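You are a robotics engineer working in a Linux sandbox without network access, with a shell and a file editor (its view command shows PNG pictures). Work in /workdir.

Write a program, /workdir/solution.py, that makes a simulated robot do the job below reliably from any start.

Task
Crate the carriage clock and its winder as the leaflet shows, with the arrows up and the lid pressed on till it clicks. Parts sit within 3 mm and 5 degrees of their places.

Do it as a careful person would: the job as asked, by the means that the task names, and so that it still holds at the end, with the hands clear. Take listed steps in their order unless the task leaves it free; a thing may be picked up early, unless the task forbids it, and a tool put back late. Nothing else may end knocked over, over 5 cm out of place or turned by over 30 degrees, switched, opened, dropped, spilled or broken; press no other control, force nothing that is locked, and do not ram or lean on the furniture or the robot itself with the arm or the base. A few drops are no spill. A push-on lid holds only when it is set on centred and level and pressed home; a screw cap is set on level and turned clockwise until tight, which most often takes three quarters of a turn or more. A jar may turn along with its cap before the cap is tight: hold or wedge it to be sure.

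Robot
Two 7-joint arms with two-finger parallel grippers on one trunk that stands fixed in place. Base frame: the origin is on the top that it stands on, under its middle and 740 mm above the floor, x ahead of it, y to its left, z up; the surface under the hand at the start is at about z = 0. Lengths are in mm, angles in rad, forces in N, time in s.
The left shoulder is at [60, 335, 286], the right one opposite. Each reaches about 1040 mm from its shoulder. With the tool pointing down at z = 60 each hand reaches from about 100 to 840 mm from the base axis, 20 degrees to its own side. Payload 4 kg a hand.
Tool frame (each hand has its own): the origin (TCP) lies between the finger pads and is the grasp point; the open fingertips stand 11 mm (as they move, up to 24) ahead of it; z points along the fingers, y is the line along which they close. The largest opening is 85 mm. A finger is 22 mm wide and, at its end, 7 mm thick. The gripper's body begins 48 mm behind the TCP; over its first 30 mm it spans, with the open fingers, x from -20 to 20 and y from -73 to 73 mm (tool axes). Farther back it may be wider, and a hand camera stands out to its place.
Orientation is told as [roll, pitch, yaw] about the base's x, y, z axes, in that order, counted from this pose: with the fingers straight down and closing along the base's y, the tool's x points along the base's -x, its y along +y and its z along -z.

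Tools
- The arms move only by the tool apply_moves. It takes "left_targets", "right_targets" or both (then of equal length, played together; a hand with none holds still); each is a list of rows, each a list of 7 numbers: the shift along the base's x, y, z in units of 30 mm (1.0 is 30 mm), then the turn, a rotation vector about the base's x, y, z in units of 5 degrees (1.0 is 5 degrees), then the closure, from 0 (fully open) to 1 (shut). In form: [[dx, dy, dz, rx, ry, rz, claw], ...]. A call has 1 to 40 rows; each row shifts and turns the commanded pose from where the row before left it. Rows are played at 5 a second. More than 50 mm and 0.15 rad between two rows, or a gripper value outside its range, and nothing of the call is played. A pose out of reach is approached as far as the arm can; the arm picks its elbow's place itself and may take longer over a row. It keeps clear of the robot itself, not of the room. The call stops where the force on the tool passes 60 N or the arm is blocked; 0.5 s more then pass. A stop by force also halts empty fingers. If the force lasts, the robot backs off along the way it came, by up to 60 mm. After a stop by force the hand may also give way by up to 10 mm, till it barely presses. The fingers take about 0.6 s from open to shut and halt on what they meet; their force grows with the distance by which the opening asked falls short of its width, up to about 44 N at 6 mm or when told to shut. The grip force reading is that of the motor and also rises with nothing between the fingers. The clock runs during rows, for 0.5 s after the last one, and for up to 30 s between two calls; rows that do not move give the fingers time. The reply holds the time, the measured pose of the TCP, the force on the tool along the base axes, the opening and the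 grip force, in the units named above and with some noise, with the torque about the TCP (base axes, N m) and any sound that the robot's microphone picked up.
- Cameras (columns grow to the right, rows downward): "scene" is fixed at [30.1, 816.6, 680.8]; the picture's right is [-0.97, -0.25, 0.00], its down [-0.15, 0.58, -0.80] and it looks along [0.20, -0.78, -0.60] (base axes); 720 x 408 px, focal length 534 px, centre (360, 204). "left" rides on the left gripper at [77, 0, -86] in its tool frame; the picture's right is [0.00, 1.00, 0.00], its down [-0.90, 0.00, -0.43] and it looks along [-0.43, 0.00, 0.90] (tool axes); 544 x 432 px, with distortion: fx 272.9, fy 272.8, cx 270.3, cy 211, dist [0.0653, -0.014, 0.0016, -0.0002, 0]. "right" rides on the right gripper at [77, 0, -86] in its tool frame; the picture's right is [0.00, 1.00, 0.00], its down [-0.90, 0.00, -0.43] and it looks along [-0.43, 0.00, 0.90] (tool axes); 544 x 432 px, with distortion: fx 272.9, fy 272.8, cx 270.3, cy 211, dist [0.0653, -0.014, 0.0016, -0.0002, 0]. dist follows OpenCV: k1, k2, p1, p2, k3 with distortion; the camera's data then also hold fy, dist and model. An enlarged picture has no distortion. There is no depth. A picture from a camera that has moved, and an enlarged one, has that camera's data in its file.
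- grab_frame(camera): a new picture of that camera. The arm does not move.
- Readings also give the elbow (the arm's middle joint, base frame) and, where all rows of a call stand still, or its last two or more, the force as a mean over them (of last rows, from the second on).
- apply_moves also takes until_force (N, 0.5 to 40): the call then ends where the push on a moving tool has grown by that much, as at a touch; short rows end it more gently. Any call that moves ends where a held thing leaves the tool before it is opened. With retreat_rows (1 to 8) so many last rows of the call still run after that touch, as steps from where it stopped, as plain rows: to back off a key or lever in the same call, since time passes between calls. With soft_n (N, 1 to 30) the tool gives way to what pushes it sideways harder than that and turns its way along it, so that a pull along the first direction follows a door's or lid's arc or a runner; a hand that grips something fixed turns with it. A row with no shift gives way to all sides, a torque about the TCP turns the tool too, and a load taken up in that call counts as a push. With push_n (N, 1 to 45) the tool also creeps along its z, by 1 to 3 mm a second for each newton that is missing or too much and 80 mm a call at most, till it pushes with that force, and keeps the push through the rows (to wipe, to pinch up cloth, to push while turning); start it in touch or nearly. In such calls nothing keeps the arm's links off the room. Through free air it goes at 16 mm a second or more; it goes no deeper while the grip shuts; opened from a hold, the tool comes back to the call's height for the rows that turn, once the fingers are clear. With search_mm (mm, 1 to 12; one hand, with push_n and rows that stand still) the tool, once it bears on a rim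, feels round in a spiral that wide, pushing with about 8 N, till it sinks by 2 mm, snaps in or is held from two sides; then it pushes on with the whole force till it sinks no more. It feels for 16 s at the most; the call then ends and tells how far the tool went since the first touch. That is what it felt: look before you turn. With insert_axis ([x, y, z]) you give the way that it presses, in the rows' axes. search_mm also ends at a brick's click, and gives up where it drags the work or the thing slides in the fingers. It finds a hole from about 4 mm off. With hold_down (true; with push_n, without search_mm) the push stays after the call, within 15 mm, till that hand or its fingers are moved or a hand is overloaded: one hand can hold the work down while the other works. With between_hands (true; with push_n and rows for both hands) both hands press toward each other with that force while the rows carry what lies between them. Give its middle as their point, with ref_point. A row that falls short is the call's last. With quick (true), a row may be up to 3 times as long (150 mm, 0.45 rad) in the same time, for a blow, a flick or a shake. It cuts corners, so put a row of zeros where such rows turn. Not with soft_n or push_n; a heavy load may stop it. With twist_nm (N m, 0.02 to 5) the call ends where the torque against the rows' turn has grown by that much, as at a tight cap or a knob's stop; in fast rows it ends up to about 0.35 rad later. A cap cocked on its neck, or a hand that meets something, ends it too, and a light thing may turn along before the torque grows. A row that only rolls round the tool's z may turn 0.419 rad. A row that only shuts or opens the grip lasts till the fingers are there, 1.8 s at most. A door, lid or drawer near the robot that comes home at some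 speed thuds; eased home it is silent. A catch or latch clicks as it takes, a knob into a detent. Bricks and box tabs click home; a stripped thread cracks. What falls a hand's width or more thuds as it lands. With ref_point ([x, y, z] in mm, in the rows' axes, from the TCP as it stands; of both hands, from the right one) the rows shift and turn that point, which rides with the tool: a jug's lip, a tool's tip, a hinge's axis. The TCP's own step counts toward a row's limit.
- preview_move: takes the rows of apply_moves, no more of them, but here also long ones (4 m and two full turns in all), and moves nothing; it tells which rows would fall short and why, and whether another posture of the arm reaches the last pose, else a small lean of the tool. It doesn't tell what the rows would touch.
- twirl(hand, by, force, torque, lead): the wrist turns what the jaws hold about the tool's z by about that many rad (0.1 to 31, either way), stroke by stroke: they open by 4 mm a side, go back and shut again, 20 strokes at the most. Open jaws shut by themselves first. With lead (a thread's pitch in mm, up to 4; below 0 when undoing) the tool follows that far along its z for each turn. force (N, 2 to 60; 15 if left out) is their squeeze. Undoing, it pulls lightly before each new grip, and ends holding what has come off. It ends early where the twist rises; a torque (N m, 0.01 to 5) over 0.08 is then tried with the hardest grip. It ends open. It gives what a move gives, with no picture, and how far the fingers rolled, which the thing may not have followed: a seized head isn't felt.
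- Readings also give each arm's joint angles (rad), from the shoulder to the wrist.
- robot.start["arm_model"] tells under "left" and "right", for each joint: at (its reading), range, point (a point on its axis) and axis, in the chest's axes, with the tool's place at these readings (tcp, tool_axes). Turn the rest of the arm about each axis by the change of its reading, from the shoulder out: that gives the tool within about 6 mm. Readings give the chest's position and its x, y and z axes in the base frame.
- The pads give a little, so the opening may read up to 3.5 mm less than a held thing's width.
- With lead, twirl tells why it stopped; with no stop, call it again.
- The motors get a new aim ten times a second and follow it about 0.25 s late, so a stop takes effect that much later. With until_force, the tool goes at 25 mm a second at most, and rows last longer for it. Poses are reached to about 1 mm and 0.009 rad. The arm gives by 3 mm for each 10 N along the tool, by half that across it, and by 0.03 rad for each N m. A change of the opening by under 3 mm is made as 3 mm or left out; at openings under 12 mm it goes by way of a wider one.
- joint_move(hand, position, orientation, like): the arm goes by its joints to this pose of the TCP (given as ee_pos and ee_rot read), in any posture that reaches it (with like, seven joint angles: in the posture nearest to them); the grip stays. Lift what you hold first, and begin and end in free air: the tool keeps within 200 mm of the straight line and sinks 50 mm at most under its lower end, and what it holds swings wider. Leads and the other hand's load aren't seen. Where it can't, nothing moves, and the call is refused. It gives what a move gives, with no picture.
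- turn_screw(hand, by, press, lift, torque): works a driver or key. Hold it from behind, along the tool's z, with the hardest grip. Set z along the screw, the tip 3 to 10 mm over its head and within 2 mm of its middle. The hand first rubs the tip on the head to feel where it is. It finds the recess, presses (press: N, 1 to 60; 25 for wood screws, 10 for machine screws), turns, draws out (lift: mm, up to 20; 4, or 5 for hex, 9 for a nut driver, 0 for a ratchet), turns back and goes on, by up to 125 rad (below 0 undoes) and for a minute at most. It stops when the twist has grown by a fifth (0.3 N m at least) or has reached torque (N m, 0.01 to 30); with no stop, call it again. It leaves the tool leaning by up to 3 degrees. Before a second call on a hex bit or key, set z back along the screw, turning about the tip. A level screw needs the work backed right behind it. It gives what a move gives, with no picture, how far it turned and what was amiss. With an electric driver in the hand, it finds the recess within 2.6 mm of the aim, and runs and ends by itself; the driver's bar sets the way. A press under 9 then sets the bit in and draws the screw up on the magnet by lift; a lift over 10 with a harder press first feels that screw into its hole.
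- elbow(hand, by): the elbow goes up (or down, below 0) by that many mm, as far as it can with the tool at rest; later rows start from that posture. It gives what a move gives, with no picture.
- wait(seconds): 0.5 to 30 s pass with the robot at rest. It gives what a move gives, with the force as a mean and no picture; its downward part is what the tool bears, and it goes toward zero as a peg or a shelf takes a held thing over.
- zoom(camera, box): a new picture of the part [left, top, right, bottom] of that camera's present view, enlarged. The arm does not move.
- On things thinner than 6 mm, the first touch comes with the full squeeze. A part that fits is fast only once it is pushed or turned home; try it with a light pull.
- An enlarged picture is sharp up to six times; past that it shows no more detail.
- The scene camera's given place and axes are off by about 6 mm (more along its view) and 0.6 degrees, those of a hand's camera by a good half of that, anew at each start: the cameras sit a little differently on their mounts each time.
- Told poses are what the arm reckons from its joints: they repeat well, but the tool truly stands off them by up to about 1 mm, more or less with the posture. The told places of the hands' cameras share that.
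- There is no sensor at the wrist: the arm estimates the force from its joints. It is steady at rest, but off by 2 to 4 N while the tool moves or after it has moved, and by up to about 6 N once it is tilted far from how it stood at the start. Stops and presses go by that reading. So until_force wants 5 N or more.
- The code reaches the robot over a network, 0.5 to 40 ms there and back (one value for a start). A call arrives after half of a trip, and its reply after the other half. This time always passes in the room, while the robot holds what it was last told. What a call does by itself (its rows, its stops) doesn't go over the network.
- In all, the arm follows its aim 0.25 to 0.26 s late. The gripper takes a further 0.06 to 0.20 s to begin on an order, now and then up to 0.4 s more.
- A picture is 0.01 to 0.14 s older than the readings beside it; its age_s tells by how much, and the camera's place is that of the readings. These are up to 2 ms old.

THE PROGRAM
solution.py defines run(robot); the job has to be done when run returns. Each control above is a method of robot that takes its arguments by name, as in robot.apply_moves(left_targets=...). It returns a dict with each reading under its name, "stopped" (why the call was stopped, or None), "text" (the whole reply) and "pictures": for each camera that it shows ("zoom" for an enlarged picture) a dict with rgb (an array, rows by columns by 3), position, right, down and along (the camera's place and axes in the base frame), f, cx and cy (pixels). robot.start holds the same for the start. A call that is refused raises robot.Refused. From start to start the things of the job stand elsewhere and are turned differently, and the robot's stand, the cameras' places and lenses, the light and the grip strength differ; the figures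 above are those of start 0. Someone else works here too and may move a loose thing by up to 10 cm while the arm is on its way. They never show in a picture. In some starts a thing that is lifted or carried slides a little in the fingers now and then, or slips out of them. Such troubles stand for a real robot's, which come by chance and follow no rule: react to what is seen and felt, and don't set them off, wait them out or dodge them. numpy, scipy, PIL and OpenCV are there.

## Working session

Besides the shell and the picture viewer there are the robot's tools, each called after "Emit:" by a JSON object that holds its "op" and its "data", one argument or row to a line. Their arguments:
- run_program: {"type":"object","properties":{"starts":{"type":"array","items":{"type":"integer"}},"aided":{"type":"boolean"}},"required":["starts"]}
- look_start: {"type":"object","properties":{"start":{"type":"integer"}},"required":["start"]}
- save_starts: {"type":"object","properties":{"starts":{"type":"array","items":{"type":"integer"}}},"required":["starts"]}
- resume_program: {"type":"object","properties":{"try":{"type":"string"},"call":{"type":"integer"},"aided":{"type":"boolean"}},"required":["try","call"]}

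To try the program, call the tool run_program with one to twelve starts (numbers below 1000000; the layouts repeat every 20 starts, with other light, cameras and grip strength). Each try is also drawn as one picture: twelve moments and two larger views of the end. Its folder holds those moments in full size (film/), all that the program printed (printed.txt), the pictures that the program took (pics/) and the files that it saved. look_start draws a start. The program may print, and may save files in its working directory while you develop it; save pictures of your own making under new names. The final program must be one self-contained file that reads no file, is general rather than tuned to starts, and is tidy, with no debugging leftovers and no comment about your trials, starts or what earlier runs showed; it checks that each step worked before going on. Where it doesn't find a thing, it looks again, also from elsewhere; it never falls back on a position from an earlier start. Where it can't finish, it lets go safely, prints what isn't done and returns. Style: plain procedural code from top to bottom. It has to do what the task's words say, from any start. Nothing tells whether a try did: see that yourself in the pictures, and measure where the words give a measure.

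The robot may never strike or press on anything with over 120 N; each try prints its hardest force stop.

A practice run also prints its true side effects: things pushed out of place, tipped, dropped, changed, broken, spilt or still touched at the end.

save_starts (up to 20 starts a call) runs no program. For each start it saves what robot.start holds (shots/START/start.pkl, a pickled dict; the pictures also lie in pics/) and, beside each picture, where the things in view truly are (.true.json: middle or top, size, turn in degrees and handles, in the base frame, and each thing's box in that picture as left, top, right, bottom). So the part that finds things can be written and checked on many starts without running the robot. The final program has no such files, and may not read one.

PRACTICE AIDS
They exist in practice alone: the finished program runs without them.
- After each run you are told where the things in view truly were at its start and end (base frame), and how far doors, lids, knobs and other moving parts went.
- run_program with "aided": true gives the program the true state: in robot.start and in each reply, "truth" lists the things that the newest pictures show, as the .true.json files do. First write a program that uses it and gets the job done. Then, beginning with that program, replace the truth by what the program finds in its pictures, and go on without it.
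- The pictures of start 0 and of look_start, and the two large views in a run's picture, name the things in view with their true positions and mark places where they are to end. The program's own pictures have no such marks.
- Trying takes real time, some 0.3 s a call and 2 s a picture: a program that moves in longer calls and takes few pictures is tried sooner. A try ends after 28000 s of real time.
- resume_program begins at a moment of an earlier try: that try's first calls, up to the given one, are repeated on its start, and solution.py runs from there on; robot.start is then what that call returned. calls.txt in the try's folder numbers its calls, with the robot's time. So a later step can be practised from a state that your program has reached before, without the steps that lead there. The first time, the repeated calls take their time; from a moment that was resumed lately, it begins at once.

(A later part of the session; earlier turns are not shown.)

Emit:
{"op": "run_program", "data": {
  "starts": [200,201,202,203,204,205,206,207,208,209,210,211],
  "aided": false
}}

```text
start 200: the program ran to its end; ended at 632 s after 497 calls; force stops 0; side effects: none; picture: runs/049_start200/film.png
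truly, at the start (base frame, mm): foam bed middle [290.0, 240.0, 29.0], turned -90.0 degrees; carriage clock middle [430.0, 413.0, 50.0], turned 91.0 degrees; clock winder middle [200.0, 375.0, 43.0], turned -90.0 degrees; foam cap middle [152.0, 8.0, 26.0], turned 36.0 degrees; corner post middle [385.0, 200.0, 78.0], turned -90.0 degrees; corner post middle [385.0, 265.0, 78.0], turned -90.0 degrees; corner post middle [385.0, 330.0, 78.0], turned -90.0 degrees; corner post middle [385.0, 395.0, 78.0], turned -90.0 degrees; long panel middle [400.0, -180.0, 61.0], turned -90.0 degrees; short panel middle [400.0, -325.0, 61.0], turned -90.0 degrees; long panel middle [345.0, -180.0, 61.0], turned -90.0 degrees; short panel middle [345.0, -325.0, 61.0], turned -90.0 degrees; crate lid middle [225.0, -333.0, 31.0], turned -139.0 degrees; crate leaflet middle [561.0, 32.0, 133.0], turned -92.0 degrees; crate base middle [285.0, 30.0, 37.0], turned -90.0 degrees; crate job board middle [285.0, 30.0, 15.0], turned -90.0 degrees
truly, at the end (base frame, mm): foam bed middle [286.0, 30.0, 69.0], turned -90.0 degrees; carriage clock middle [286.0, 29.0, 100.0], turned -90.0 degrees; corner post middle [328.0, -42.0, 90.0], turned -89.0 degrees; corner post middle [328.0, 102.0, 90.0], turned -90.0 degrees; corner post middle [242.0, -42.0, 90.0], turned -90.0 degrees; corner post middle [242.0, 102.0, 90.0], turned -180.0 degrees; long panel middle [242.0, 30.0, 101.0], turned -90.0 degrees; short panel middle [284.0, -42.0, 101.0], turned 0.0 degrees; crate lid middle [285.0, 30.0, 158.0], turned -90.0 degrees; orange t-shirt middle [271.0, -570.0, 32.0], its own corners (two of the hem, then the upper outer ends) [[186.0, -585.0, 2.0], [263.0, -567.0, 1.0], [319.0,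 -669.0, 1.0], [214.0, -497.0, 1.0]], the middle of its top edge [361.0, -598.0, 2.0], 20% lying open; towel middle [272.0, 686.0, 21.0], its own corners [[236.0, 659.0, 3.0], [321.0, 581.0, 3.0], [300.0, 843.0, 5.0], [138.0, 687.0, 4.0]], 30% lying open
The clock is crated and the lid is on.

start 201: the program ran to its end; ended at 765 s after 558 calls; force stops 0; side effects: none; picture: runs/049_start201/film.png
truly, at the start (base frame, mm): foam bed middle [306.0, -12.0, 29.0], turned -125.0 degrees; carriage clock middle [431.0, 213.0, 50.0], turned -34.0 degrees; clock winder middle [250.0, 125.0, 43.0], turned -90.0 degrees; foam cap middle [148.0, -35.0, 20.0], turned -34.0 degrees; corner post middle [435.0, -50.0, 78.0], turned -90.0 degrees; corner post middle [435.0, 15.0, 78.0], turned -90.0 degrees; corner post middle [435.0, 80.0, 78.0], turned -90.0 degrees; corner post middle [435.0, 145.0, 78.0], turned -90.0 degrees; long panel middle [450.0, -430.0, 61.0], turned -90.0 degrees; short panel middle [450.0, -575.0, 61.0], turned -90.0 degrees; long panel middle [395.0, -430.0, 61.0], turned -90.0 degrees; short panel middle [395.0, -575.0, 61.0], turned -90.0 degrees; crate lid middle [218.0, -487.0, 31.0], turned 48.0 degrees; crate leaflet middle [614.0, -219.0, 133.0], turned -89.0 degrees; crate base middle [335.0, -220.0, 37.0], turned -90.0 degrees; crate job board middle [335.0, -220.0, 15.0], turned -90.0 degrees
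truly, at the end (base frame, mm): carriage clock middle [335.0, -219.0, 100.0], turned -89.0 degrees; corner post middle [378.0, -292.0, 90.0], turned -180.0 degrees; corner post middle [378.0, -147.0, 90.0], turned 180.0 degrees; corner post middle [292.0, -292.0, 90.0], turned -180.0 degrees; corner post middle [292.0, -148.0, 90.0], turned -90.0 degrees; long panel middle [292.0, -219.0, 101.0], turned -90.0 degrees; short panel middle [336.0, -292.0, 101.0], turned -180.0 degrees; short panel middle [334.0, -147.0, 101.0], turned 0.0 degrees; crate lid middle [335.0, -220.0, 158.0], turned 90.0 degrees; towel middle [322.0, 436.0, 21.0], its own corners [[286.0, 409.0, 3.0], [372.0, 331.0, 3.0], [351.0, 592.0, 5.0], [188.0, 437.0, 4.0]], 30% lying open; orange t-shirt middle [321.0, -821.0, 32.0], its own corners (two of the hem, then the upper outer ends) [[236.0, -835.0, 2.0], [313.0, -817.0, 1.0], [369.0, -919.0, 1.0], [264.0, -747.0, 1.0]], the middle of its top edge [411.0, -849.0, 2.0], 20% lying open
The clock is crated and the lid is on.

start 202: the program ran to its end; ended at 655 s after 483 calls; force stops 0; side effects: none; picture: runs/049_start202/film.png
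truly, at the start (base frame, mm): foam bed middle [346.0, 306.0, 29.0], turned 126.0 degrees; carriage clock middle [485.0, 382.0, 50.0], turned -100.0 degrees; clock winder middle [250.0, 425.0, 43.0], turned -90.0 degrees; foam cap middle [197.0, 155.0, 26.0], turned 99.0 degrees; corner post middle [435.0, 250.0, 78.0], turned -90.0 degrees; corner post middle [435.0, 315.0, 78.0], turned -90.0 degrees; corner post middle [435.0, 380.0, 78.0], turned -90.0 degrees; corner post middle [435.0, 445.0, 78.0], turned -90.0 degrees; long panel middle [450.0, -130.0, 61.0], turned -90.0 degrees; short panel middle [450.0, -275.0, 61.0], turned -90.0 degrees; long panel middle [395.0, -130.0, 61.0], turned -90.0 degrees; short panel middle [395.0, -275.0, 61.0], turned -90.0 degrees; crate lid middle [239.0, -223.0, 31.0], turned -136.0 degrees; crate leaflet middle [615.0, 80.0, 133.0], turned -90.0 degrees; crate base middle [335.0, 80.0, 37.0], turned -90.0 degrees; crate job board middle [335.0, 80.0, 15.0], turned -90.0 degrees
truly, at the end (base frame, mm): foam bed middle [336.0, 80.0, 69.0], turned -89.0 degrees; carriage clock middle [336.0, 79.0, 100.0], turned -89.0 degrees; corner post middle [378.0, 8.0, 90.0], turned -90.0 degrees; corner post middle [378.0, 152.0, 90.0], turned -90.0 degrees; corner post middle [292.0, 8.0, 90.0], turned -180.0 degrees; corner post middle [292.0, 152.0, 90.0], turned 180.0 degrees; long panel middle [293.0, 80.0, 101.0], turned -90.0 degrees; crate lid middle [335.0, 80.0, 158.0], turned -90.0 degrees; orange t-shirt middle [321.0, -521.0, 32.0], its own corners (two of the hem, then the upper outer ends) [[236.0, -535.0, 2.0], [313.0, -517.0, 1.0], [369.0, -619.0, 1.0], [264.0, -447.0, 1.0]], the middle of its top edge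 [411.0, -549.0, 2.0], 20% lying open; towel middle [322.0, 736.0, 21.0], its own corners [[286.0, 709.0, 3.0], [372.0, 631.0, 3.0], [351.0, 892.0, 5.0], [188.0, 737.0, 4.0]], 30% lying open
The clock is crated and the lid is on.

start 203: the program ran to its end; ended at 797 s after 582 calls; force stops 0; side effects: none; picture: runs/049_start203/film.png
truly, at the start (base frame, mm): foam bed middle [340.0, 240.0, 29.0], turned -90.0 degrees; carriage clock middle [551.0, 387.0, 20.0], turned -100.0 degrees; clock winder middle [250.0, 375.0, 43.0], turned -90.0 degrees; foam cap middle [164.0, 136.0, 22.0], turned -169.0 degrees; corner post middle [435.0, 200.0, 78.0], turned -90.0 degrees; corner post middle [435.0, 265.0, 78.0], turned -90.0 degrees; corner post middle [435.0, 330.0, 78.0], turned -90.0 degrees; corner post middle [435.0, 395.0, 78.0], turned -90.0 degrees; long panel middle [450.0, -180.0, 61.0], turned -90.0 degrees; short panel middle [450.0, -325.0, 61.0], turned -90.0 degrees; long panel middle [395.0, -180.0, 61.0], turned -90.0 degrees; short panel middle [395.0, -325.0, 61.0], turned -90.0 degrees; crate lid middle [278.0, -278.0, 31.0], turned 165.0 degrees; crate leaflet middle [616.0, -52.0, 133.0], turned -90.0 degrees; crate base middle [335.0, 30.0, 37.0], turned -90.0 degrees; crate job board middle [335.0, 30.0, 15.0], turned -90.0 degrees
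truly, at the end (base frame, mm): foam bed middle [336.0, 31.0, 69.0], turned -90.0 degrees; carriage clock middle [336.0, 31.0, 100.0], turned -89.0 degrees; clock winder middle [337.0, -17.0, 89.0], turned -90.0 degrees; foam cap middle [335.0, 32.0, 135.0], turned 91.0 degrees; corner post middle [378.0, -42.0, 90.0], turned -90.0 degrees; corner post middle [378.0, 102.0, 90.0], turned -90.0 degrees; corner post middle [292.0, -42.0, 90.0], turned 180.0 degrees; corner post middle [292.0, 102.0, 90.0], turned -89.0 degrees; long panel middle [292.0, 31.0, 101.0], turned -90.0 degrees; short panel middle [335.0, -42.0, 101.0], turned 0.0 degrees; long panel middle [378.0, 29.0, 101.0], turned -90.0 degrees; crate lid middle [335.0, 30.0, 158.0], turned -90.0 degrees; orange t-shirt middle [321.0, -570.0, 32.0], its own corners (two of the hem, then the upper outer ends) [[236.0, -585.0, 2.0], [313.0, -567.0, 1.0], [369.0, -669.0, 1.0], [264.0, -497.0, 1.0]], the middle of its top edge [411.0, -598.0, 2.0], 20% lying open; towel middle [322.0, 686.0, 21.0], its own corners [[286.0, 659.0, 3.0], [371.0, 581.0, 3.0], [350.0, 843.0, 5.0], [188.0, 687.0, 4.0]], 30% lying open
The clock is crated and the lid is on.

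start 204: the program ran to its end; ended at 639 s after 482 calls; force stops 0; side effects: none; picture: runs/049_start204/film.png
truly, at the start (base frame, mm): foam bed middle [340.0, 290.0, 29.0], turned -90.0 degrees; carriage clock middle [334.0, 393.0, 50.0], turned 157.0 degrees; clock winder middle [250.0, 425.0, 43.0], turned -90.0 degrees; foam cap middle [208.0, 203.0, 26.0], turned -97.0 degrees; corner post middle [435.0, 250.0, 78.0], turned -90.0 degrees; corner post middle [435.0, 315.0, 78.0], turned -90.0 degrees; corner post middle [435.0, 380.0, 78.0], turned -90.0 degrees; corner post middle [435.0, 445.0, 78.0], turned -90.0 degrees; long panel middle [450.0, -130.0, 61.0], turned -90.0 degrees; short panel middle [450.0, -275.0, 61.0], turned -90.0 degrees; long panel middle [395.0, -130.0, 61.0], turned -90.0 degrees; short panel middle [395.0, -275.0, 61.0], turned -90.0 degrees; crate lid middle [281.0, -294.0, 31.0], turned -86.0 degrees; crate base middle [335.0, 80.0, 37.0], turned -90.0 degrees; crate job board middle [335.0, 80.0, 15.0], turned -90.0 degrees; crate leaflet middle [608.0, 88.0, 133.0], turned -89.0 degrees
truly, at the end (base frame, mm): corner post middle [378.0, 8.0, 90.0], turned -90.0 degrees; corner post middle [378.0, 152.0, 90.0], turned -90.0 degrees; corner post middle [292.0, 8.0, 90.0], turned -90.0 degrees; corner post middle [292.0, 152.0, 90.0], turned 180.0 degrees; long panel middle [292.0, 81.0, 101.0], turned -90.0 degrees; crate lid middle [335.0, 80.0, 158.0], turned -90.0 degrees; orange t-shirt middle [321.0, -521.0, 32.0], its own corners (two of the hem, then the upper outer ends) [[236.0, -535.0, 2.0], [313.0, -517.0, 1.0], [369.0, -619.0, 1.0], [264.0, -447.0, 1.0]], the middle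 of its top edge [411.0, -549.0, 2.0], 20% lying open
The clock is crated and the lid is on.

start 205: the program ran to its end; ended at 795 s after 553 calls; force stops 0; side effects: none; picture: runs/049_start205/film.png
truly, at the start (base frame, mm): foam bed middle [273.0, 256.0, 29.0], turned 50.0 degrees; carriage clock middle [329.0, 538.0, 20.0], turned -13.0 degrees; clock winder middle [200.0, 375.0, 43.0], turned -90.0 degrees; foam cap middle [95.0, 165.0, 20.0], turned 128.0 degrees; corner post middle [385.0, 200.0, 78.0], turned -90.0 degrees; corner post middle [385.0, 265.0, 78.0], turned -90.0 degrees; corner post middle [385.0, 330.0, 78.0], turned -90.0 degrees; corner post middle [385.0, 395.0, 78.0], turned -90.0 degrees; long panel middle [400.0, -180.0, 61.0], turned -90.0 degrees; short panel middle [400.0, -325.0, 61.0], turned -90.0 degrees; long panel middle [345.0, -180.0, 61.0], turned -90.0 degrees; short panel middle [345.0, -325.0, 61.0], turned -90.0 degrees; crate lid middle [214.0, -331.0, 31.0], turned -64.0 degrees; crate base middle [285.0, 30.0, 37.0], turned -90.0 degrees; crate job board middle [285.0, 30.0, 15.0], turned -90.0 degrees; crate leaflet middle [556.0, 33.0, 133.0], turned -91.0 degrees
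truly, at the end (base frame, mm): foam bed middle [285.0, 30.0, 69.0], turned -90.0 degrees; clock winder middle [284.0, -17.0, 89.0], turned -90.0 degrees; corner post middle [328.0, -42.0, 90.0], turned -90.0 degrees; corner post middle [328.0, 102.0, 90.0], turned -90.0 degrees; corner post middle [242.0, -42.0, 90.0], turned -90.0 degrees; corner post middle [242.0, 102.0, 90.0], turned 180.0 degrees; long panel middle [241.0, 30.0, 101.0], turned -90.0 degrees; short panel middle [286.0, -41.0, 101.0], turned 0.0 degrees; long panel middle [328.0, 30.0, 101.0], turned -90.0 degrees; crate lid middle [285.0, 30.0, 158.0], turned -90.0 degrees; orange t-shirt middle [271.0, -570.0, 32.0], its own corners (two of the hem, then the upper outer ends) [[186.0, -585.0, 2.0], [263.0, -567.0, 1.0], [319.0, -669.0, 1.0], [214.0, -497.0, 1.0]], the middle of its top edge [361.0, -598.0, 2.0], 20% lying open; towel middle [272.0, 686.0, 21.0], its own corners [[236.0, 659.0, 3.0], [322.0, 582.0, 3.0], [300.0, 843.0, 5.0], [138.0, 687.0, 4.0]], 30% lying open
The clock is crated and the lid is on.

start 206: the program ran to its end; ended at 766 s after 584 calls; force stops 0; side effects: none; picture: runs/049_start206/film.png
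truly, at the start (base frame, mm): foam bed middle [305.0, 332.0, 29.0], turned -88.0 degrees; carriage clock middle [255.0, 629.0, 20.0], turned -155.0 degrees; clock winder middle [200.0, 475.0, 43.0], turned -90.0 degrees; foam cap middle [109.0, 111.0, 20.0], turned 85.0 degrees; corner post middle [385.0, 300.0, 78.0], turned -90.0 degrees; corner post middle [385.0, 365.0, 78.0], turned -90.0 degrees; corner post middle [385.0, 430.0, 78.0], turned -90.0 degrees; corner post middle [385.0, 495.0, 78.0], turned -90.0 degrees; long panel middle [400.0, -80.0, 61.0], turned -90.0 degrees; short panel middle [400.0, -225.0, 61.0], turned -90.0 degrees; long panel middle [345.0, -80.0, 61.0], turned -90.0 degrees; short panel middle [345.0, -225.0, 61.0], turned -90.0 degrees; crate lid middle [141.0, -185.0, 31.0], turned -165.0 degrees; towel middle [272.0, 786.0, 21.0], its own corners [[236.0, 759.0, 3.0], [321.0, 681.0, 3.0], [300.0, 943.0, 5.0], [138.0, 787.0, 4.0]], 30% lying open; crate base middle [285.0, 130.0, 37.0], turned -90.0 degrees; crate leaflet middle [556.0, 144.0, 133.0], turned -91.0 degrees
truly, at the end (base frame, mm): carriage clock middle [285.0, 130.0, 100.0], turned -89.0 degrees; corner post middle [242.0, 58.0, 90.0], turned 180.0 degrees; corner post middle [242.0, 202.0, 90.0], turned 180.0 degrees; long panel middle [242.0, 129.0, 101.0], turned -90.0 degrees; crate lid middle [285.0, 130.0, 158.0], turned -90.0 degrees; orange t-shirt middle [271.0, -470.0, 32.0], its own corners (two of the hem, then the upper outer ends) [[186.0, -485.0, 2.0], [263.0, -467.0, 1.0], [319.0, -569.0, 1.0], [214.0, -397.0, 1.0]], the middle of its top edge [361.0, -498.0, 2.0], 20% lying open; towel middle [272.0, 786.0, 21.0], its own corners [[236.0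, 759.0, 3.0], [321.0, 681.0, 3.0], [300.0, 943.0, 5.0], [138.0, 787.0, 4.0]], 30% lying open
The clock is crated and the lid is on.

start 207: the program ran to its end; ended at 702 s after 531 calls; force stops 0; side effects: none; picture: runs/049_start207/film.png
truly, at the start (base frame, mm): foam bed middle [369.0, 201.0, 29.0], turned -77.0 degrees; carriage clock middle [311.0, 323.0, 50.0], turned -17.0 degrees; clock winder middle [250.0, 325.0, 43.0], turned -90.0 degrees; foam cap middle [172.0, 28.0, 23.0], turned -90.0 degrees; corner post middle [435.0, 150.0, 78.0], turned -90.0 degrees; corner post middle [435.0, 215.0, 78.0], turned -90.0 degrees; corner post middle [435.0, 280.0, 78.0], turned -90.0 degrees; corner post middle [435.0, 345.0, 78.0], turned -90.0 degrees; long panel middle [450.0, -230.0, 61.0], turned -90.0 degrees; short panel middle [450.0, -375.0, 61.0], turned -90.0 degrees; long panel middle [395.0, -230.0, 61.0], turned -90.0 degrees; short panel middle [395.0, -375.0, 61.0], turned -90.0 degrees; crate lid middle [239.0, -342.0, 31.0], turned 115.0 degrees; crate leaflet middle [611.0, -15.0, 133.0], turned -90.0 degrees; crate base middle [335.0, -20.0, 37.0], turned -90.0 degrees; crate job board middle [335.0, -20.0, 15.0], turned -90.0 degrees
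truly, at the end (base frame, mm): foam bed middle [335.0, -20.0, 69.0], turned -90.0 degrees; carriage clock middle [335.0, -21.0, 100.0], turned -90.0 degrees; corner post middle [378.0, -92.0, 90.0], turned -90.0 degrees; corner post middle [378.0, 52.0, 90.0], turned -90.0 degrees; corner post middle [292.0, -92.0, 90.0], turned -90.0 degrees; corner post middle [292.0, 52.0, 90.0], turned 180.0 degrees; long panel middle [292.0, -20.0, 101.0], turned -90.0 degrees; short panel middle [334.0, -93.0, 101.0], turned 0.0 degrees; long panel middle [377.0, -20.0, 101.0], turned -90.0 degrees; crate lid middle [335.0, -20.0, 158.0], turned 90.0 degrees; orange t-shirt middle [321.0, -620.0, 32.0], its own corners (two of the hem, then the upper outer ends) [[236.0, -635.0, 2.0], [313.0, -617.0, 1.0], [369.0, -719.0, 1.0], [264.0, -547.0, 1.0]], the middle of its top edge [411.0, -648.0, 2.0], 20% lying open; towel middle [322.0, 636.0, 21.0], its own corners [[286.0, 609.0, 3.0], [371.0, 531.0, 3.0], [350.0, 793.0, 5.0], [188.0, 637.0, 4.0]], 30% lying open
The clock is crated and the lid is on.

start 208: the program ran to its end; ended at 662 s after 481 calls; force stops 0; side effects: none; picture: runs/049_start208/film.png
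truly, at the start (base frame, mm): foam bed middle [329.0, 259.0, 29.0], turned 93.0 degrees; carriage clock middle [307.0, 450.0, 50.0], turned 103.0 degrees; clock winder middle [250.0, 425.0, 43.0], turned -90.0 degrees; foam cap middle [169.0, 233.0, 23.0], turned -146.0 degrees; corner post middle [435.0, 250.0, 78.0], turned -90.0 degrees; corner post middle [435.0, 315.0, 78.0], turned -90.0 degrees; corner post middle [435.0, 380.0, 78.0], turned -90.0 degrees; corner post middle [435.0, 445.0, 78.0], turned -90.0 degrees; long panel middle [450.0, -130.0, 61.0], turned -90.0 degrees; short panel middle [450.0, -275.0, 61.0], turned -90.0 degrees; long panel middle [395.0, -130.0, 61.0], turned -90.0 degrees; short panel middle [395.0, -275.0, 61.0], turned -90.0 degrees; crate lid middle [219.0, -193.0, 31.0], turned -174.0 degrees; crate leaflet middle [614.0, 3.0, 133.0], turned -90.0 degrees; crate base middle [335.0, 80.0, 37.0], turned -90.0 degrees; crate job board middle [335.0, 80.0, 15.0], turned -90.0 degrees
truly, at the end (base frame, mm): foam bed middle [335.0, 80.0, 69.0], turned -90.0 degrees; carriage clock middle [335.0, 80.0, 100.0], turned -89.0 degrees; clock winder middle [336.0, 33.0, 89.0], turned -90.0 degrees; foam cap middle [335.0, 81.0, 135.0], turned -89.0 degrees; corner post middle [378.0, 8.0, 90.0], turned -90.0 degrees; corner post middle [378.0, 152.0, 90.0], turned -90.0 degrees; corner post middle [292.0, 8.0, 90.0], turned 180.0 degrees; corner post middle [292.0, 152.0, 90.0], turned -90.0 degrees; long panel middle [291.0, 81.0, 101.0], turned -90.0 degrees; long panel middle [378.0, 79.0, 101.0], turned -90.0 degrees; crate lid middle [335.0, 80.0, 158.0], turned -90.0 degrees; orange t-shirt middle [321.0, -521.0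, 32.0], its own corners (two of the hem, then the upper outer ends) [[236.0, -535.0, 2.0], [313.0, -517.0, 1.0], [369.0, -619.0, 1.0], [264.0, -447.0, 1.0]], the middle of its top edge [411.0, -549.0, 2.0], 20% lying open; towel middle [322.0, 736.0, 21.0], its own corners [[286.0, 709.0, 3.0], [372.0, 631.0, 3.0], [351.0, 892.0, 5.0], [188.0, 737.0, 4.0]], 30% lying open
The clock is crated and the lid is on.

start 209: the program ran to its end; ended at 634 s after 484 calls; force stops 0; side effects: none; picture: runs/049_start209/film.png
truly, at the start (base frame, mm): foam bed middle [269.0, 308.0, 29.0], turned -4.0 degrees; carriage clock middle [311.0, 415.0, 50.0], turned 90.0 degrees; clock winder middle [200.0, 475.0, 43.0], turned -90.0 degrees; foam cap middle [132.0, 84.0, 26.0], turned -104.0 degrees; corner post middle [385.0, 300.0, 78.0], turned -90.0 degrees; corner post middle [385.0, 365.0, 78.0], turned -90.0 degrees; corner post middle [385.0, 430.0, 78.0], turned -90.0 degrees; corner post middle [385.0, 495.0, 78.0], turned -90.0 degrees; long panel middle [400.0, -80.0, 61.0], turned -90.0 degrees; short panel middle [400.0, -225.0, 61.0], turned -90.0 degrees; long panel middle [345.0, -80.0, 61.0], turned -90.0 degrees; short panel middle [345.0, -225.0, 61.0], turned -90.0 degrees; crate lid middle [135.0, -178.0, 31.0], turned 20.0 degrees; crate base middle [285.0, 130.0, 37.0], turned -90.0 degrees; crate leaflet middle [562.0, 140.0, 133.0], turned -91.0 degrees; crate job board middle [285.0, 130.0, 15.0], turned -90.0 degrees
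truly, at the end (base frame, mm): foam bed middle [286.0, 130.0, 69.0], turned -90.0 degrees; carriage clock middle [287.0, 130.0, 100.0], turned -90.0 degrees; clock winder middle [286.0, 84.0, 89.0], turned -90.0 degrees; foam cap middle [287.0, 131.0, 135.0], turned -89.0 degrees; corner post middle [328.0, 58.0, 90.0], turned -90.0 degrees; corner post middle [328.0, 202.0, 90.0], turned -90.0 degrees; corner post middle [242.0, 58.0, 90.0], turned -90.0 degrees; corner post middle [242.0, 202.0, 90.0], turned -90.0 degrees; long panel middle [242.0, 130.0, 101.0], turned -90.0 degrees; short panel middle [286.0, 57.0, 101.0], turned 0.0 degrees; long panel middle [328.0, 130.0, 101.0], turned -90.0 degrees; crate lid middle [285.0, 130.0, 158.0], turned 90.0 degrees; orange t-shirt middle [271.0, -470.0, 32.0], its own corners (two of the hem, then the upper outer ends) [[186.0, -485.0, 2.0], [263.0, -467.0, 1.0], [319.0, -569.0, 1.0], [214.0, -397.0, 1.0]], the middle of its top edge [361.0, -498.0, 2.0], 20% lying open; towel middle [272.0, 786.0, 21.0], its own corners [[236.0, 759.0, 3.0], [321.0, 681.0, 3.0], [300.0, 943.0, 5.0], [138.0, 787.0, 4.0]], 30% lying open
The clock is crated and the lid is on.

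start 210: the program ran to its end; ended at 607 s after 471 calls; force stops 0; side effects: none; picture: runs/049_start210/film.png
truly, at the start (base frame, mm): foam bed middle [360.0, 407.0, 29.0], turned 110.0 degrees; carriage clock middle [386.0, 520.0, 50.0], turned 104.0 degrees; clock winder middle [250.0, 525.0, 43.0], turned -90.0 degrees; foam cap middle [192.0, 369.0, 26.0], turned -102.0 degrees; corner post middle [435.0, 350.0, 78.0], turned -90.0 degrees; corner post middle [435.0, 415.0, 78.0], turned -90.0 degrees; corner post middle [435.0, 480.0, 78.0], turned -90.0 degrees; corner post middle [435.0, 545.0, 78.0], turned -90.0 degrees; long panel middle [450.0, -30.0, 61.0], turned -90.0 degrees; short panel middle [450.0, -175.0, 61.0], turned -90.0 degrees; long panel middle [395.0, -30.0, 61.0], turned -90.0 degrees; short panel middle [395.0, -175.0, 61.0], turned -90.0 degrees; crate lid middle [215.0, -144.0, 31.0], turned 48.0 degrees; crate base middle [335.0, 180.0, 37.0], turned -90.0 degrees; crate job board middle [335.0, 180.0, 15.0], turned -90.0 degrees; crate leaflet middle [615.0, 180.0, 133.0], turned -90.0 degrees
truly, at the end (base frame, mm): foam bed middle [336.0, 180.0, 69.0], turned -90.0 degrees; carriage clock middle [337.0, 180.0, 100.0], turned -90.0 degrees; clock winder middle [337.0, 133.0, 89.0], turned -91.0 degrees; foam cap middle [336.0, 181.0, 135.0], turned -90.0 degrees; corner post middle [378.0, 108.0, 90.0], turned -90.0 degrees; corner post middle [378.0, 252.0, 90.0], turned -90.0 degrees; corner post middle [292.0, 108.0, 90.0], turned 179.0 degrees; corner post middle [292.0, 252.0, 90.0], turned 180.0 degrees; long panel middle [293.0, 180.0, 101.0], turned -90.0 degrees; long panel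 middle [378.0, 180.0, 101.0], turned -90.0 degrees; short panel middle [335.0, 251.0, 101.0], turned 0.0 degrees; crate lid middle [335.0, 180.0, 158.0], turned 90.0 degrees; orange t-shirt middle [321.0, -420.0, 32.0], its own corners (two of the hem, then the upper outer ends) [[236.0, -435.0, 2.0], [313.0, -417.0, 1.0], [369.0, -519.0, 1.0], [264.0, -347.0, 1.0]], the middle of its top edge [411.0, -448.0, 2.0], 20% lying open; towel middle [322.0, 836.0, 21.0], its own corners [[286.0, 809.0, 3.0], [371.0, 731.0, 3.0], [350.0, 993.0, 5.0], [188.0, 837.0, 4.0]], 30% lying open
The clock is crated and the lid is on.

start 211: the program ran to its end; ended at 654 s after 490 calls; force stops 0; side effects: none; picture: runs/049_start211/film.png
truly, at the start (base frame, mm): foam bed middle [474.0, 111.0, 29.0], turned -93.0 degrees; carriage clock middle [372.0, 599.0, 44.0], turned -110.0 degrees; clock winder middle [250.0, 475.0, 43.0], turned -90.0 degrees; foam cap middle [172.0, 246.0, 24.0], turned 14.0 degrees; corner post middle [435.0, 300.0, 78.0], turned -90.0 degrees; corner post middle [435.0, 365.0, 78.0], turned -90.0 degrees; corner post middle [435.0, 430.0, 78.0], turned -90.0 degrees; corner post middle [435.0, 495.0, 78.0], turned -90.0 degrees; long panel middle [450.0, -80.0, 61.0], turned -90.0 degrees; short panel middle [450.0, -225.0, 61.0], turned -90.0 degrees; long panel middle [395.0, -80.0, 61.0], turned -90.0 degrees; short panel middle [395.0, -225.0, 61.0], turned -90.0 degrees; crate lid middle [245.0, -223.0, 31.0], turned 141.0 degrees; crate leaflet middle [615.0, 130.0, 133.0], turned -90.0 degrees; crate base middle [335.0, 130.0, 37.0], turned -90.0 degrees; crate job board middle [335.0, 130.0, 15.0], turned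 -90.0 degrees
truly, at the end (base frame, mm): foam bed middle [335.0, 130.0, 69.0], turned -89.0 degrees; carriage clock middle [335.0, 130.0, 100.0], turned -89.0 degrees; clock winder middle [337.0, 83.0, 89.0], turned 90.0 degrees; foam cap middle [335.0, 129.0, 135.0], turned -89.0 degrees; corner post middle [378.0, 58.0, 90.0], turned -90.0 degrees; corner post middle [378.0, 202.0, 90.0], turned -90.0 degrees; corner post middle [292.0, 58.0, 90.0], turned 180.0 degrees; corner post middle [292.0, 202.0, 90.0], turned -180.0 degrees; long panel middle [292.0, 129.0, 101.0], turned -90.0 degrees; short panel middle [336.0, 58.0, 101.0], turned 0.0 degrees; long panel middle [378.0, 129.0, 101.0], turned -90.0 degrees; crate lid middle [335.0, 130.0, 158.0], turned 90.0 degrees; orange t-shirt middle [321.0, -470.0, 32.0], its own corners (two of the hem, then the upper outer ends) [[236.0, -485.0, 2.0], [313.0, -467.0, 1.0], [369.0, -569.0, 1.0], [264.0, -397.0, 1.0]], the middle of its top edge [411.0, -498.0, 2.0], 20% lying open; towel middle [322.0, 786.0, 21.0], its own corners [[286.0, 759.0, 3.0], [371.0, 681.0, 3.0], [350.0, 943.0, 5.0], [188.0, 787.0, 4.0]], 30% lying open
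The clock is crated and the lid is on.
```

```bash
cd /workdir; ls runs/049_start200; head -5 runs/049_start200/calls.txt | cut -c1-300; for s in 200 201 202 203 204 205 206 207 208 209 210 211; do echo "== $s: $(grep -c . runs/049_start$s/calls.txt) calls; heard: $(grep -o -i -E 'heard[^;|]*' runs/049_start$s/calls.txt | sort | uniq -c | tr '\n' ' ')"; done; ls runs/049_start200/film
```

```text
calls.txt
film
film.png
pics
printed.txt
solution.py
1 0.7 s apply_moves
2 2.4 s apply_moves
3 3.1 s apply_moves
4 4.2 s apply_moves
5 4.2 s zoom
== 200: 497 calls; heard: 
== 201: 558 calls; heard: 
== 202: 483 calls; heard: 
== 203: 582 calls; heard: 
== 204: 482 calls; heard: 
== 205: 553 calls; heard: 
== 206: 584 calls; heard: 
== 207: 531 calls; heard: 
== 208: 481 calls; heard: 
== 209: 484 calls; heard: 
== 210: 471 calls; heard: 
== 211: 490 calls; heard: 
00_0s.png
01_27s.png
02_70s.png
03_95s.png
04_124s.png
05_155s.png
06_207s.png
07_260s.png
08_326s.png
09_409s.png
10_534s.png
11_632s.png
```

View /workdir/runs/049_start206/film.png

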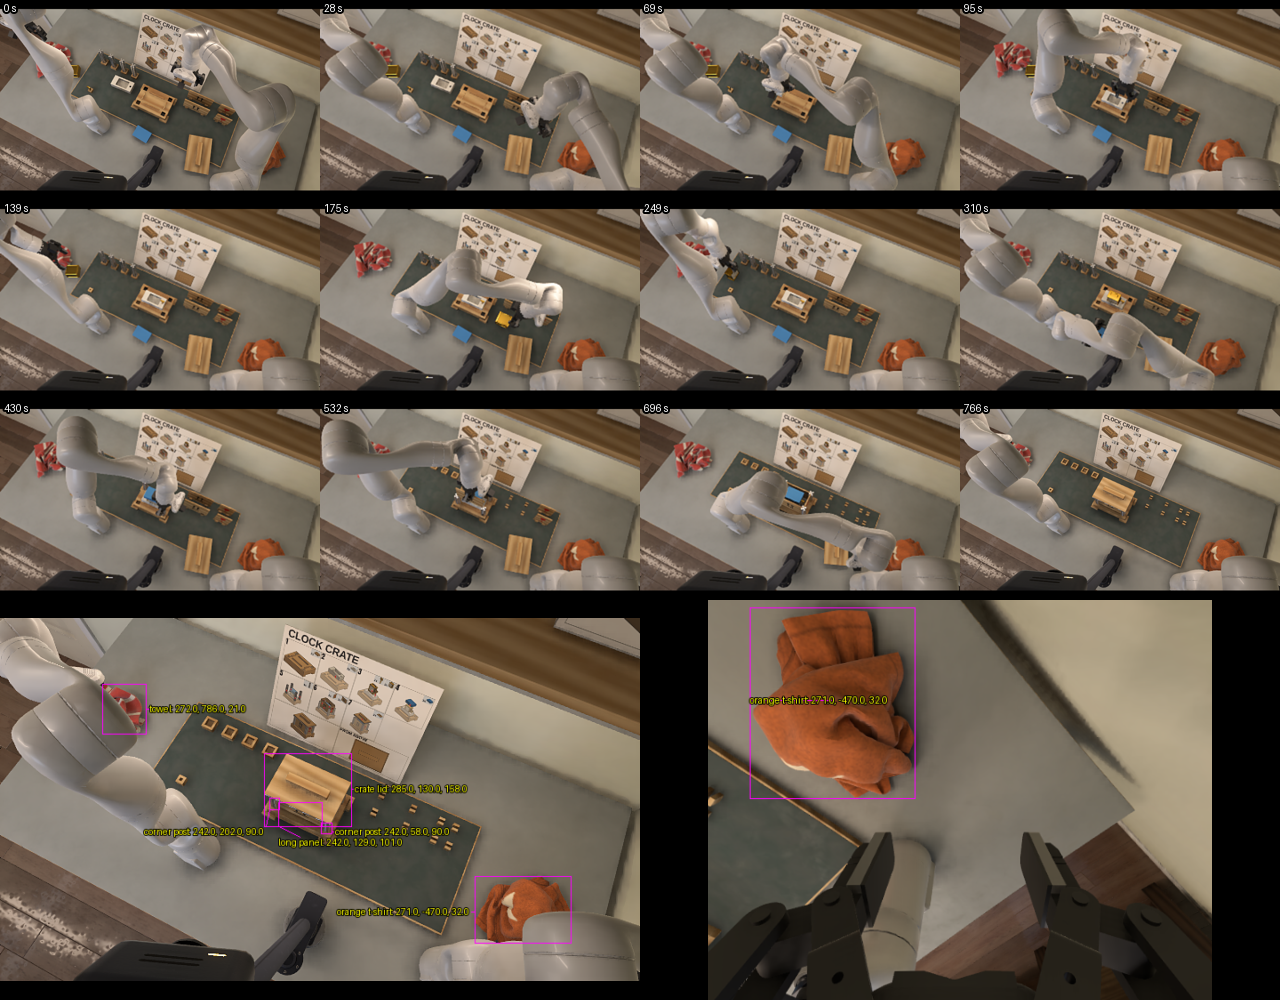

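```bash
cd /workdir; ls runs/049_start200/pics | head -8; ls runs/049_start200/pics | wc -l; ls runs/049_start200/pics | grep png | tail -14; tail -45 runs/049_start200/calls.txt | tr '\n' ';'; echo; cat dev/vs | head -40
```

```text
000_left.json
000_left.png
000_right.json
000_right.png
000_scene.json
000_scene.png
005_zoom.json
005_zoom.png
316
492_zoom.png
494_zoom.png
495_zoom.png
504_zoom.png
507_zoom.png
512_zoom.png
513_zoom.png
514_zoom.png
517_zoom.png
522_zoom.png
526_zoom.png
529_zoom.png
536_zoom.png
540_zoom.png
453 564.2 s apply_moves;454 565.1 s apply_moves;455 566.5 s apply_moves;456 567.4 s apply_moves;457 570.7 s apply_moves;458 571.6 s apply_moves;459 577.9 s joint_move;460 577.9 s zoom;461 580.1 s joint_move;462 582.9 s joint_move;463 582.9 s zoom;464 585.5 s joint_move;465 586.8 s apply_moves;466 590.1 s joint_move;467 593.3 s joint_move;468 593.4 s zoom;469 593.4 s zoom;470 593.4 s zoom;471 597.4 s joint_move;472 597.4 s zoom;473 598.5 s apply_moves;474 599.6 s apply_moves;475 600.7 s apply_moves;476 601.8 s apply_moves;477 601.8 s zoom;478 604.1 s apply_moves;479 605.2 s apply_moves;480 607.0 s apply_moves;481 607.0 s zoom;482 609.5 s joint_move;483 611.5 s joint_move;484 611.5 s zoom;485 612.5 s apply_moves;486 613.6 s apply_moves;487 614.7 s apply_moves;488 615.8 s apply_moves;489 616.9 s apply_moves;490 619.4 s apply_moves;491 619.4 s zoom;492 621.9 s apply_moves;493 623.8 s apply_moves;494 625.1 s apply_moves;495 625.1 s zoom;496 628.5 s joint_move;497 631.8 s joint_move;
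#!/usr/bin/env python3
# vs RUN cols id id ... (fK = fit K first view)
import sys
exec(open('/tmp/off.py').read())
run,cols=sys.argv[1],int(sys.argv[2]); ims=[]
for a in sys.argv[3:]:
    if a[0]=='f': ims+=showfit(run,int(a[1:]),1,slice(0,1))
    elif a[0]=='F': ims+=showfit(run,int(a[1:]),1)
    else: ims.append(np.clip(view_of(run,int(a))['rgb'],0,255).astype(np.uint8))
sheet(ims,cols)
```

```bash
cd /workdir; cat > dev/lidsite.py <<'E'
import sys,glob,os,cv2,numpy as np
out=sys.argv[1]; ims=[]
for d in sys.argv[2:]:
    calls=[l.split()[-1] for l in open(d+'/calls.txt')]
    pics=sorted(glob.glob(d+'/pics/*_zoom.png'),key=lambda p:int(os.path.basename(p).split('_')[0]))
    z=[i for i,c in enumerate(calls) if c=='zoom']
    trip=[i for i in z if calls[i:i+3]==['zoom']*3 and calls[i-1]!='zoom']
    k=z.index(trip[-1])
    im=cv2.imread(pics[len(pics)-len(z)+k]); im=cv2.resize(im,(480,381))
    cv2.putText(im,d.split('start')[1]+f' sites {len(trip)}',(5,22),0,0.7,(0,255,255),2); ims.append(im)
    print(d,len(pics),len(z),'site looks',len(trip))
while len(ims)%4: ims.append(ims[0]*0)
cv2.imwrite(out,np.vstack([np.hstack(ims[i:i+4]) for i in range(0,len(ims),4)]))
E
python3 dev/lidsite.py /workdir/dev/lid049.png runs/049_start2*
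```

```text
runs/049_start200 155 155 site looks 13
runs/049_start201 176 176 site looks 14
runs/049_start202 153 153 site looks 13
runs/049_start203 179 179 site looks 14
runs/049_start204 156 156 site looks 13
runs/049_start205 174 174 site looks 13
runs/049_start206 185 185 site looks 15
runs/049_start207 171 171 site looks 15
runs/049_start208 153 153 site looks 13
runs/049_start209 156 156 site looks 13
runs/049_start210 156 156 site looks 13
runs/049_start211 158 158 site looks 13
```

View /workdir/dev/lid049.png

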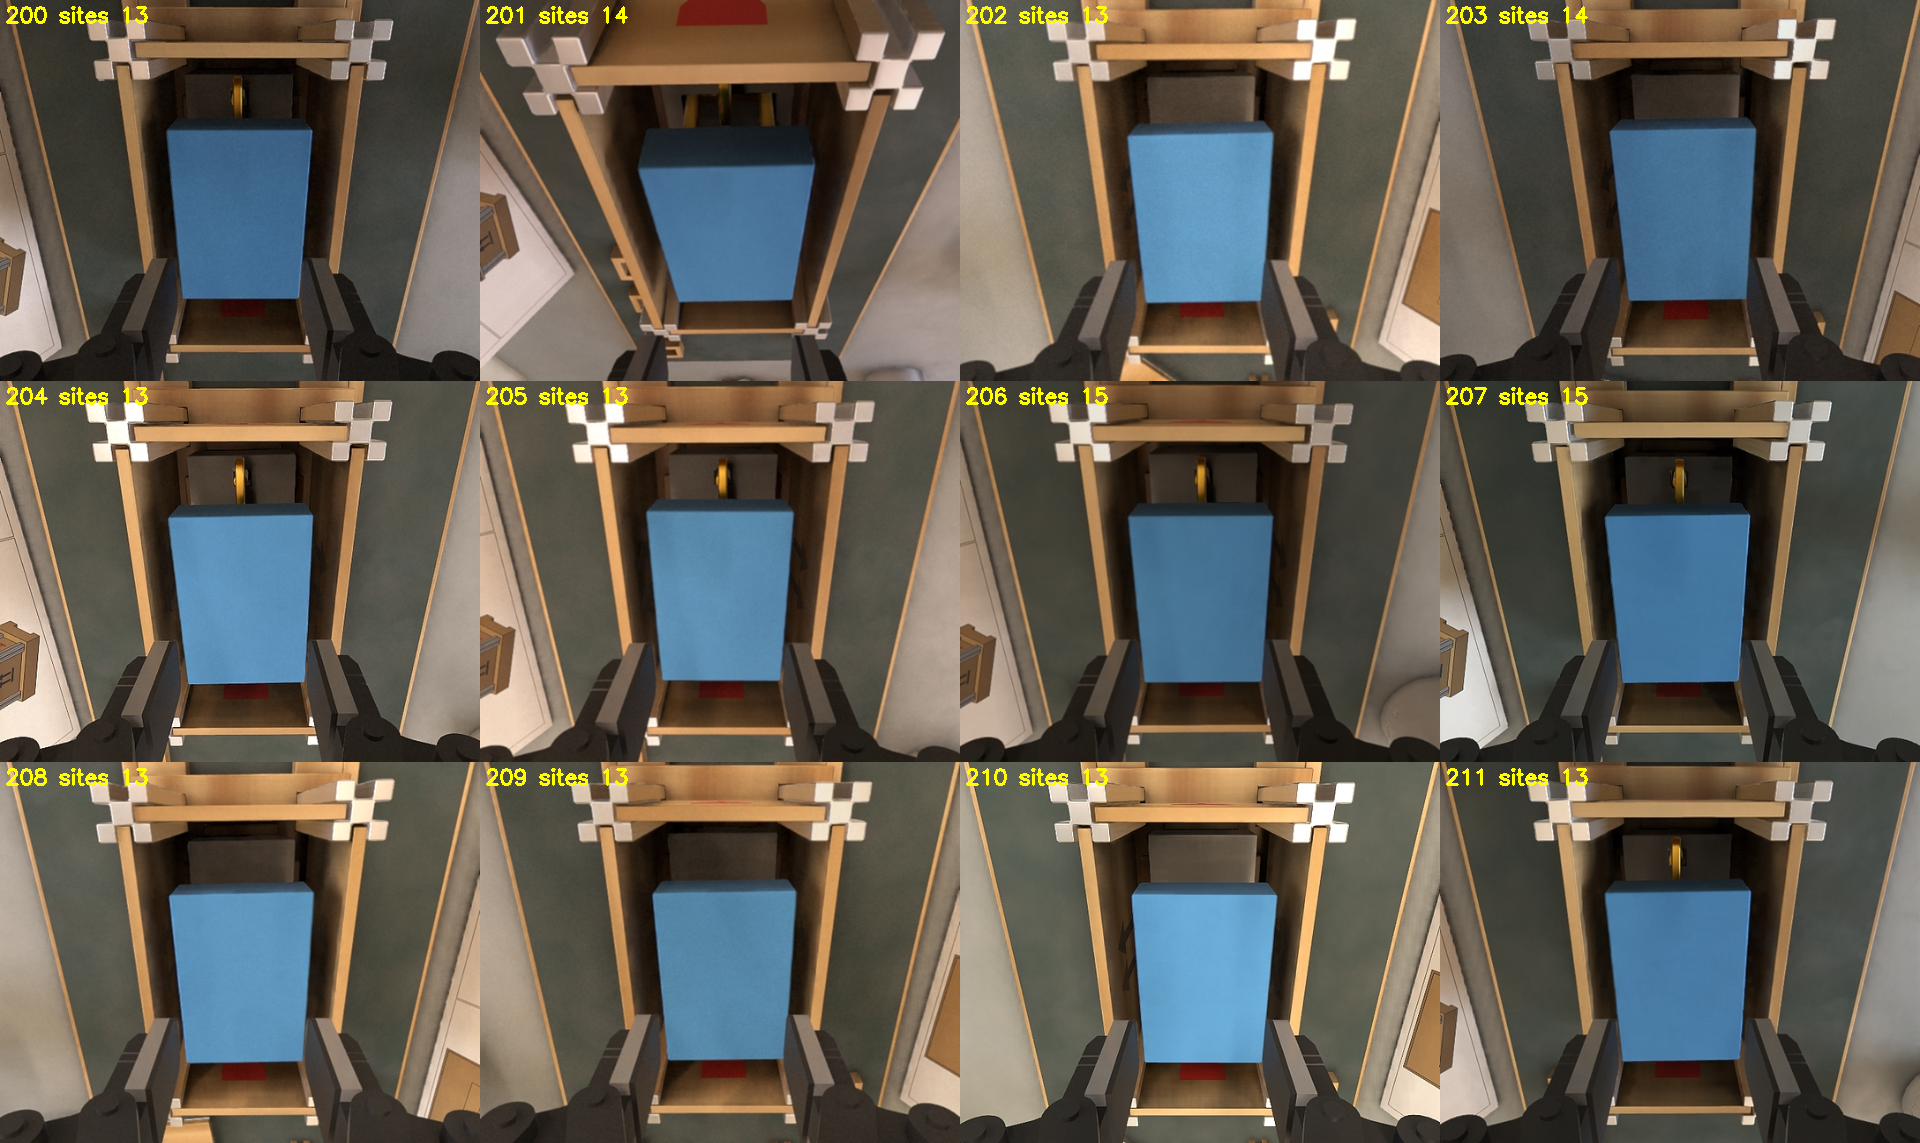

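```bash
cd /workdir; cat > dev/strip.py <<'E'
import sys,glob,os,cv2,numpy as np
d,lo,hi=sys.argv[1],int(sys.argv[2]),int(sys.argv[3])
calls=[l.split() for l in open(d+'/calls.txt')]
pics=sorted(glob.glob(d+'/pics/*_zoom.png'),key=lambda p:int(os.path.basename(p).split('_')[0]))
z=[c for c in calls if c[-1]=='zoom']; ims=[]
w=int(sys.argv[5]) if len(sys.argv)>5 else 190
for c,p in zip(z,pics):
    if lo<=int(c[0])<=hi:
        im=cv2.resize(cv2.imread(p),(w,w*4//5),interpolation=cv2.INTER_AREA); cv2.putText(im,c[0],(3,14),0,0.5,(0,255,255),1); ims.append(im)
n=1900//w
while len(ims)%n: ims.append(ims[0]*0)
cv2.imwrite(sys.argv[4],np.vstack([np.hstack(ims[i:i+n]) for i in range(0,len(ims),n)]))
E
python3 - <<'E'
for s in (200,201,202,203,205,206,207):
    calls=[l.split()[-1] for l in open(f'/workdir/runs/049_start{s}/calls.txt')]
    print(s,[i+1 for i in range(len(calls)) if calls[i:i+3]==['zoom']*3 and calls[i-1]!='zoom'])
E
```

```text
200 [34, 69, 111, 150, 179, 208, 237, 272, 304, 339, 383, 423, 468]
201 [22, 55, 90, 182, 222, 257, 289, 318, 349, 380, 415, 450, 488, 530]
202 [22, 58, 92, 130, 166, 196, 228, 263, 294, 332, 371, 411, 454]
203 [30, 60, 174, 192, 231, 263, 295, 327, 359, 391, 427, 470, 507, 552]
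205 [41, 73, 172, 210, 241, 271, 306, 337, 365, 401, 445, 485, 529]
206 [29, 60, 158, 195, 228, 255, 287, 317, 349, 387, 425, 465, 507, 531, 557]
207 [27, 53, 88, 123, 167, 199, 234, 268, 297, 335, 357, 397, 436, 474, 502]
```

```bash
cd /workdir; python3 dev/strip.py runs/049_start201 85 225 dev/s201.png; python3 dev/strip.py runs/049_start207 330 531 dev/s207.png; python3 dev/strip.py runs/049_start206 150 200 dev/s206a.png;  python3 dev/strip.py runs/049_start206 500 584 dev/s206b.png; python3 dev/strip.py runs/049_start203 165 235 dev/s203.png; python3 dev/strip.py runs/049_start202 80 135 dev/s202.png; python3 - <<'E'
import cv2,numpy as np
def cat(out,*n):
    ims=[]
    for k in n:
        im=cv2.imread(f'/workdir/dev/{k}.png'); bar=np.zeros((22,im.shape[1],3),np.uint8); cv2.putText(bar,k,(3,17),0,0.6,(255,255,255),1); ims+=[bar,im]
    cv2.imwrite(f'/workdir/dev/{out}.png',np.vstack(ims))
cat('catA','s201','s203'); cat('catB','s206a','s206b','s202')
E
```

```text
(no output)
```

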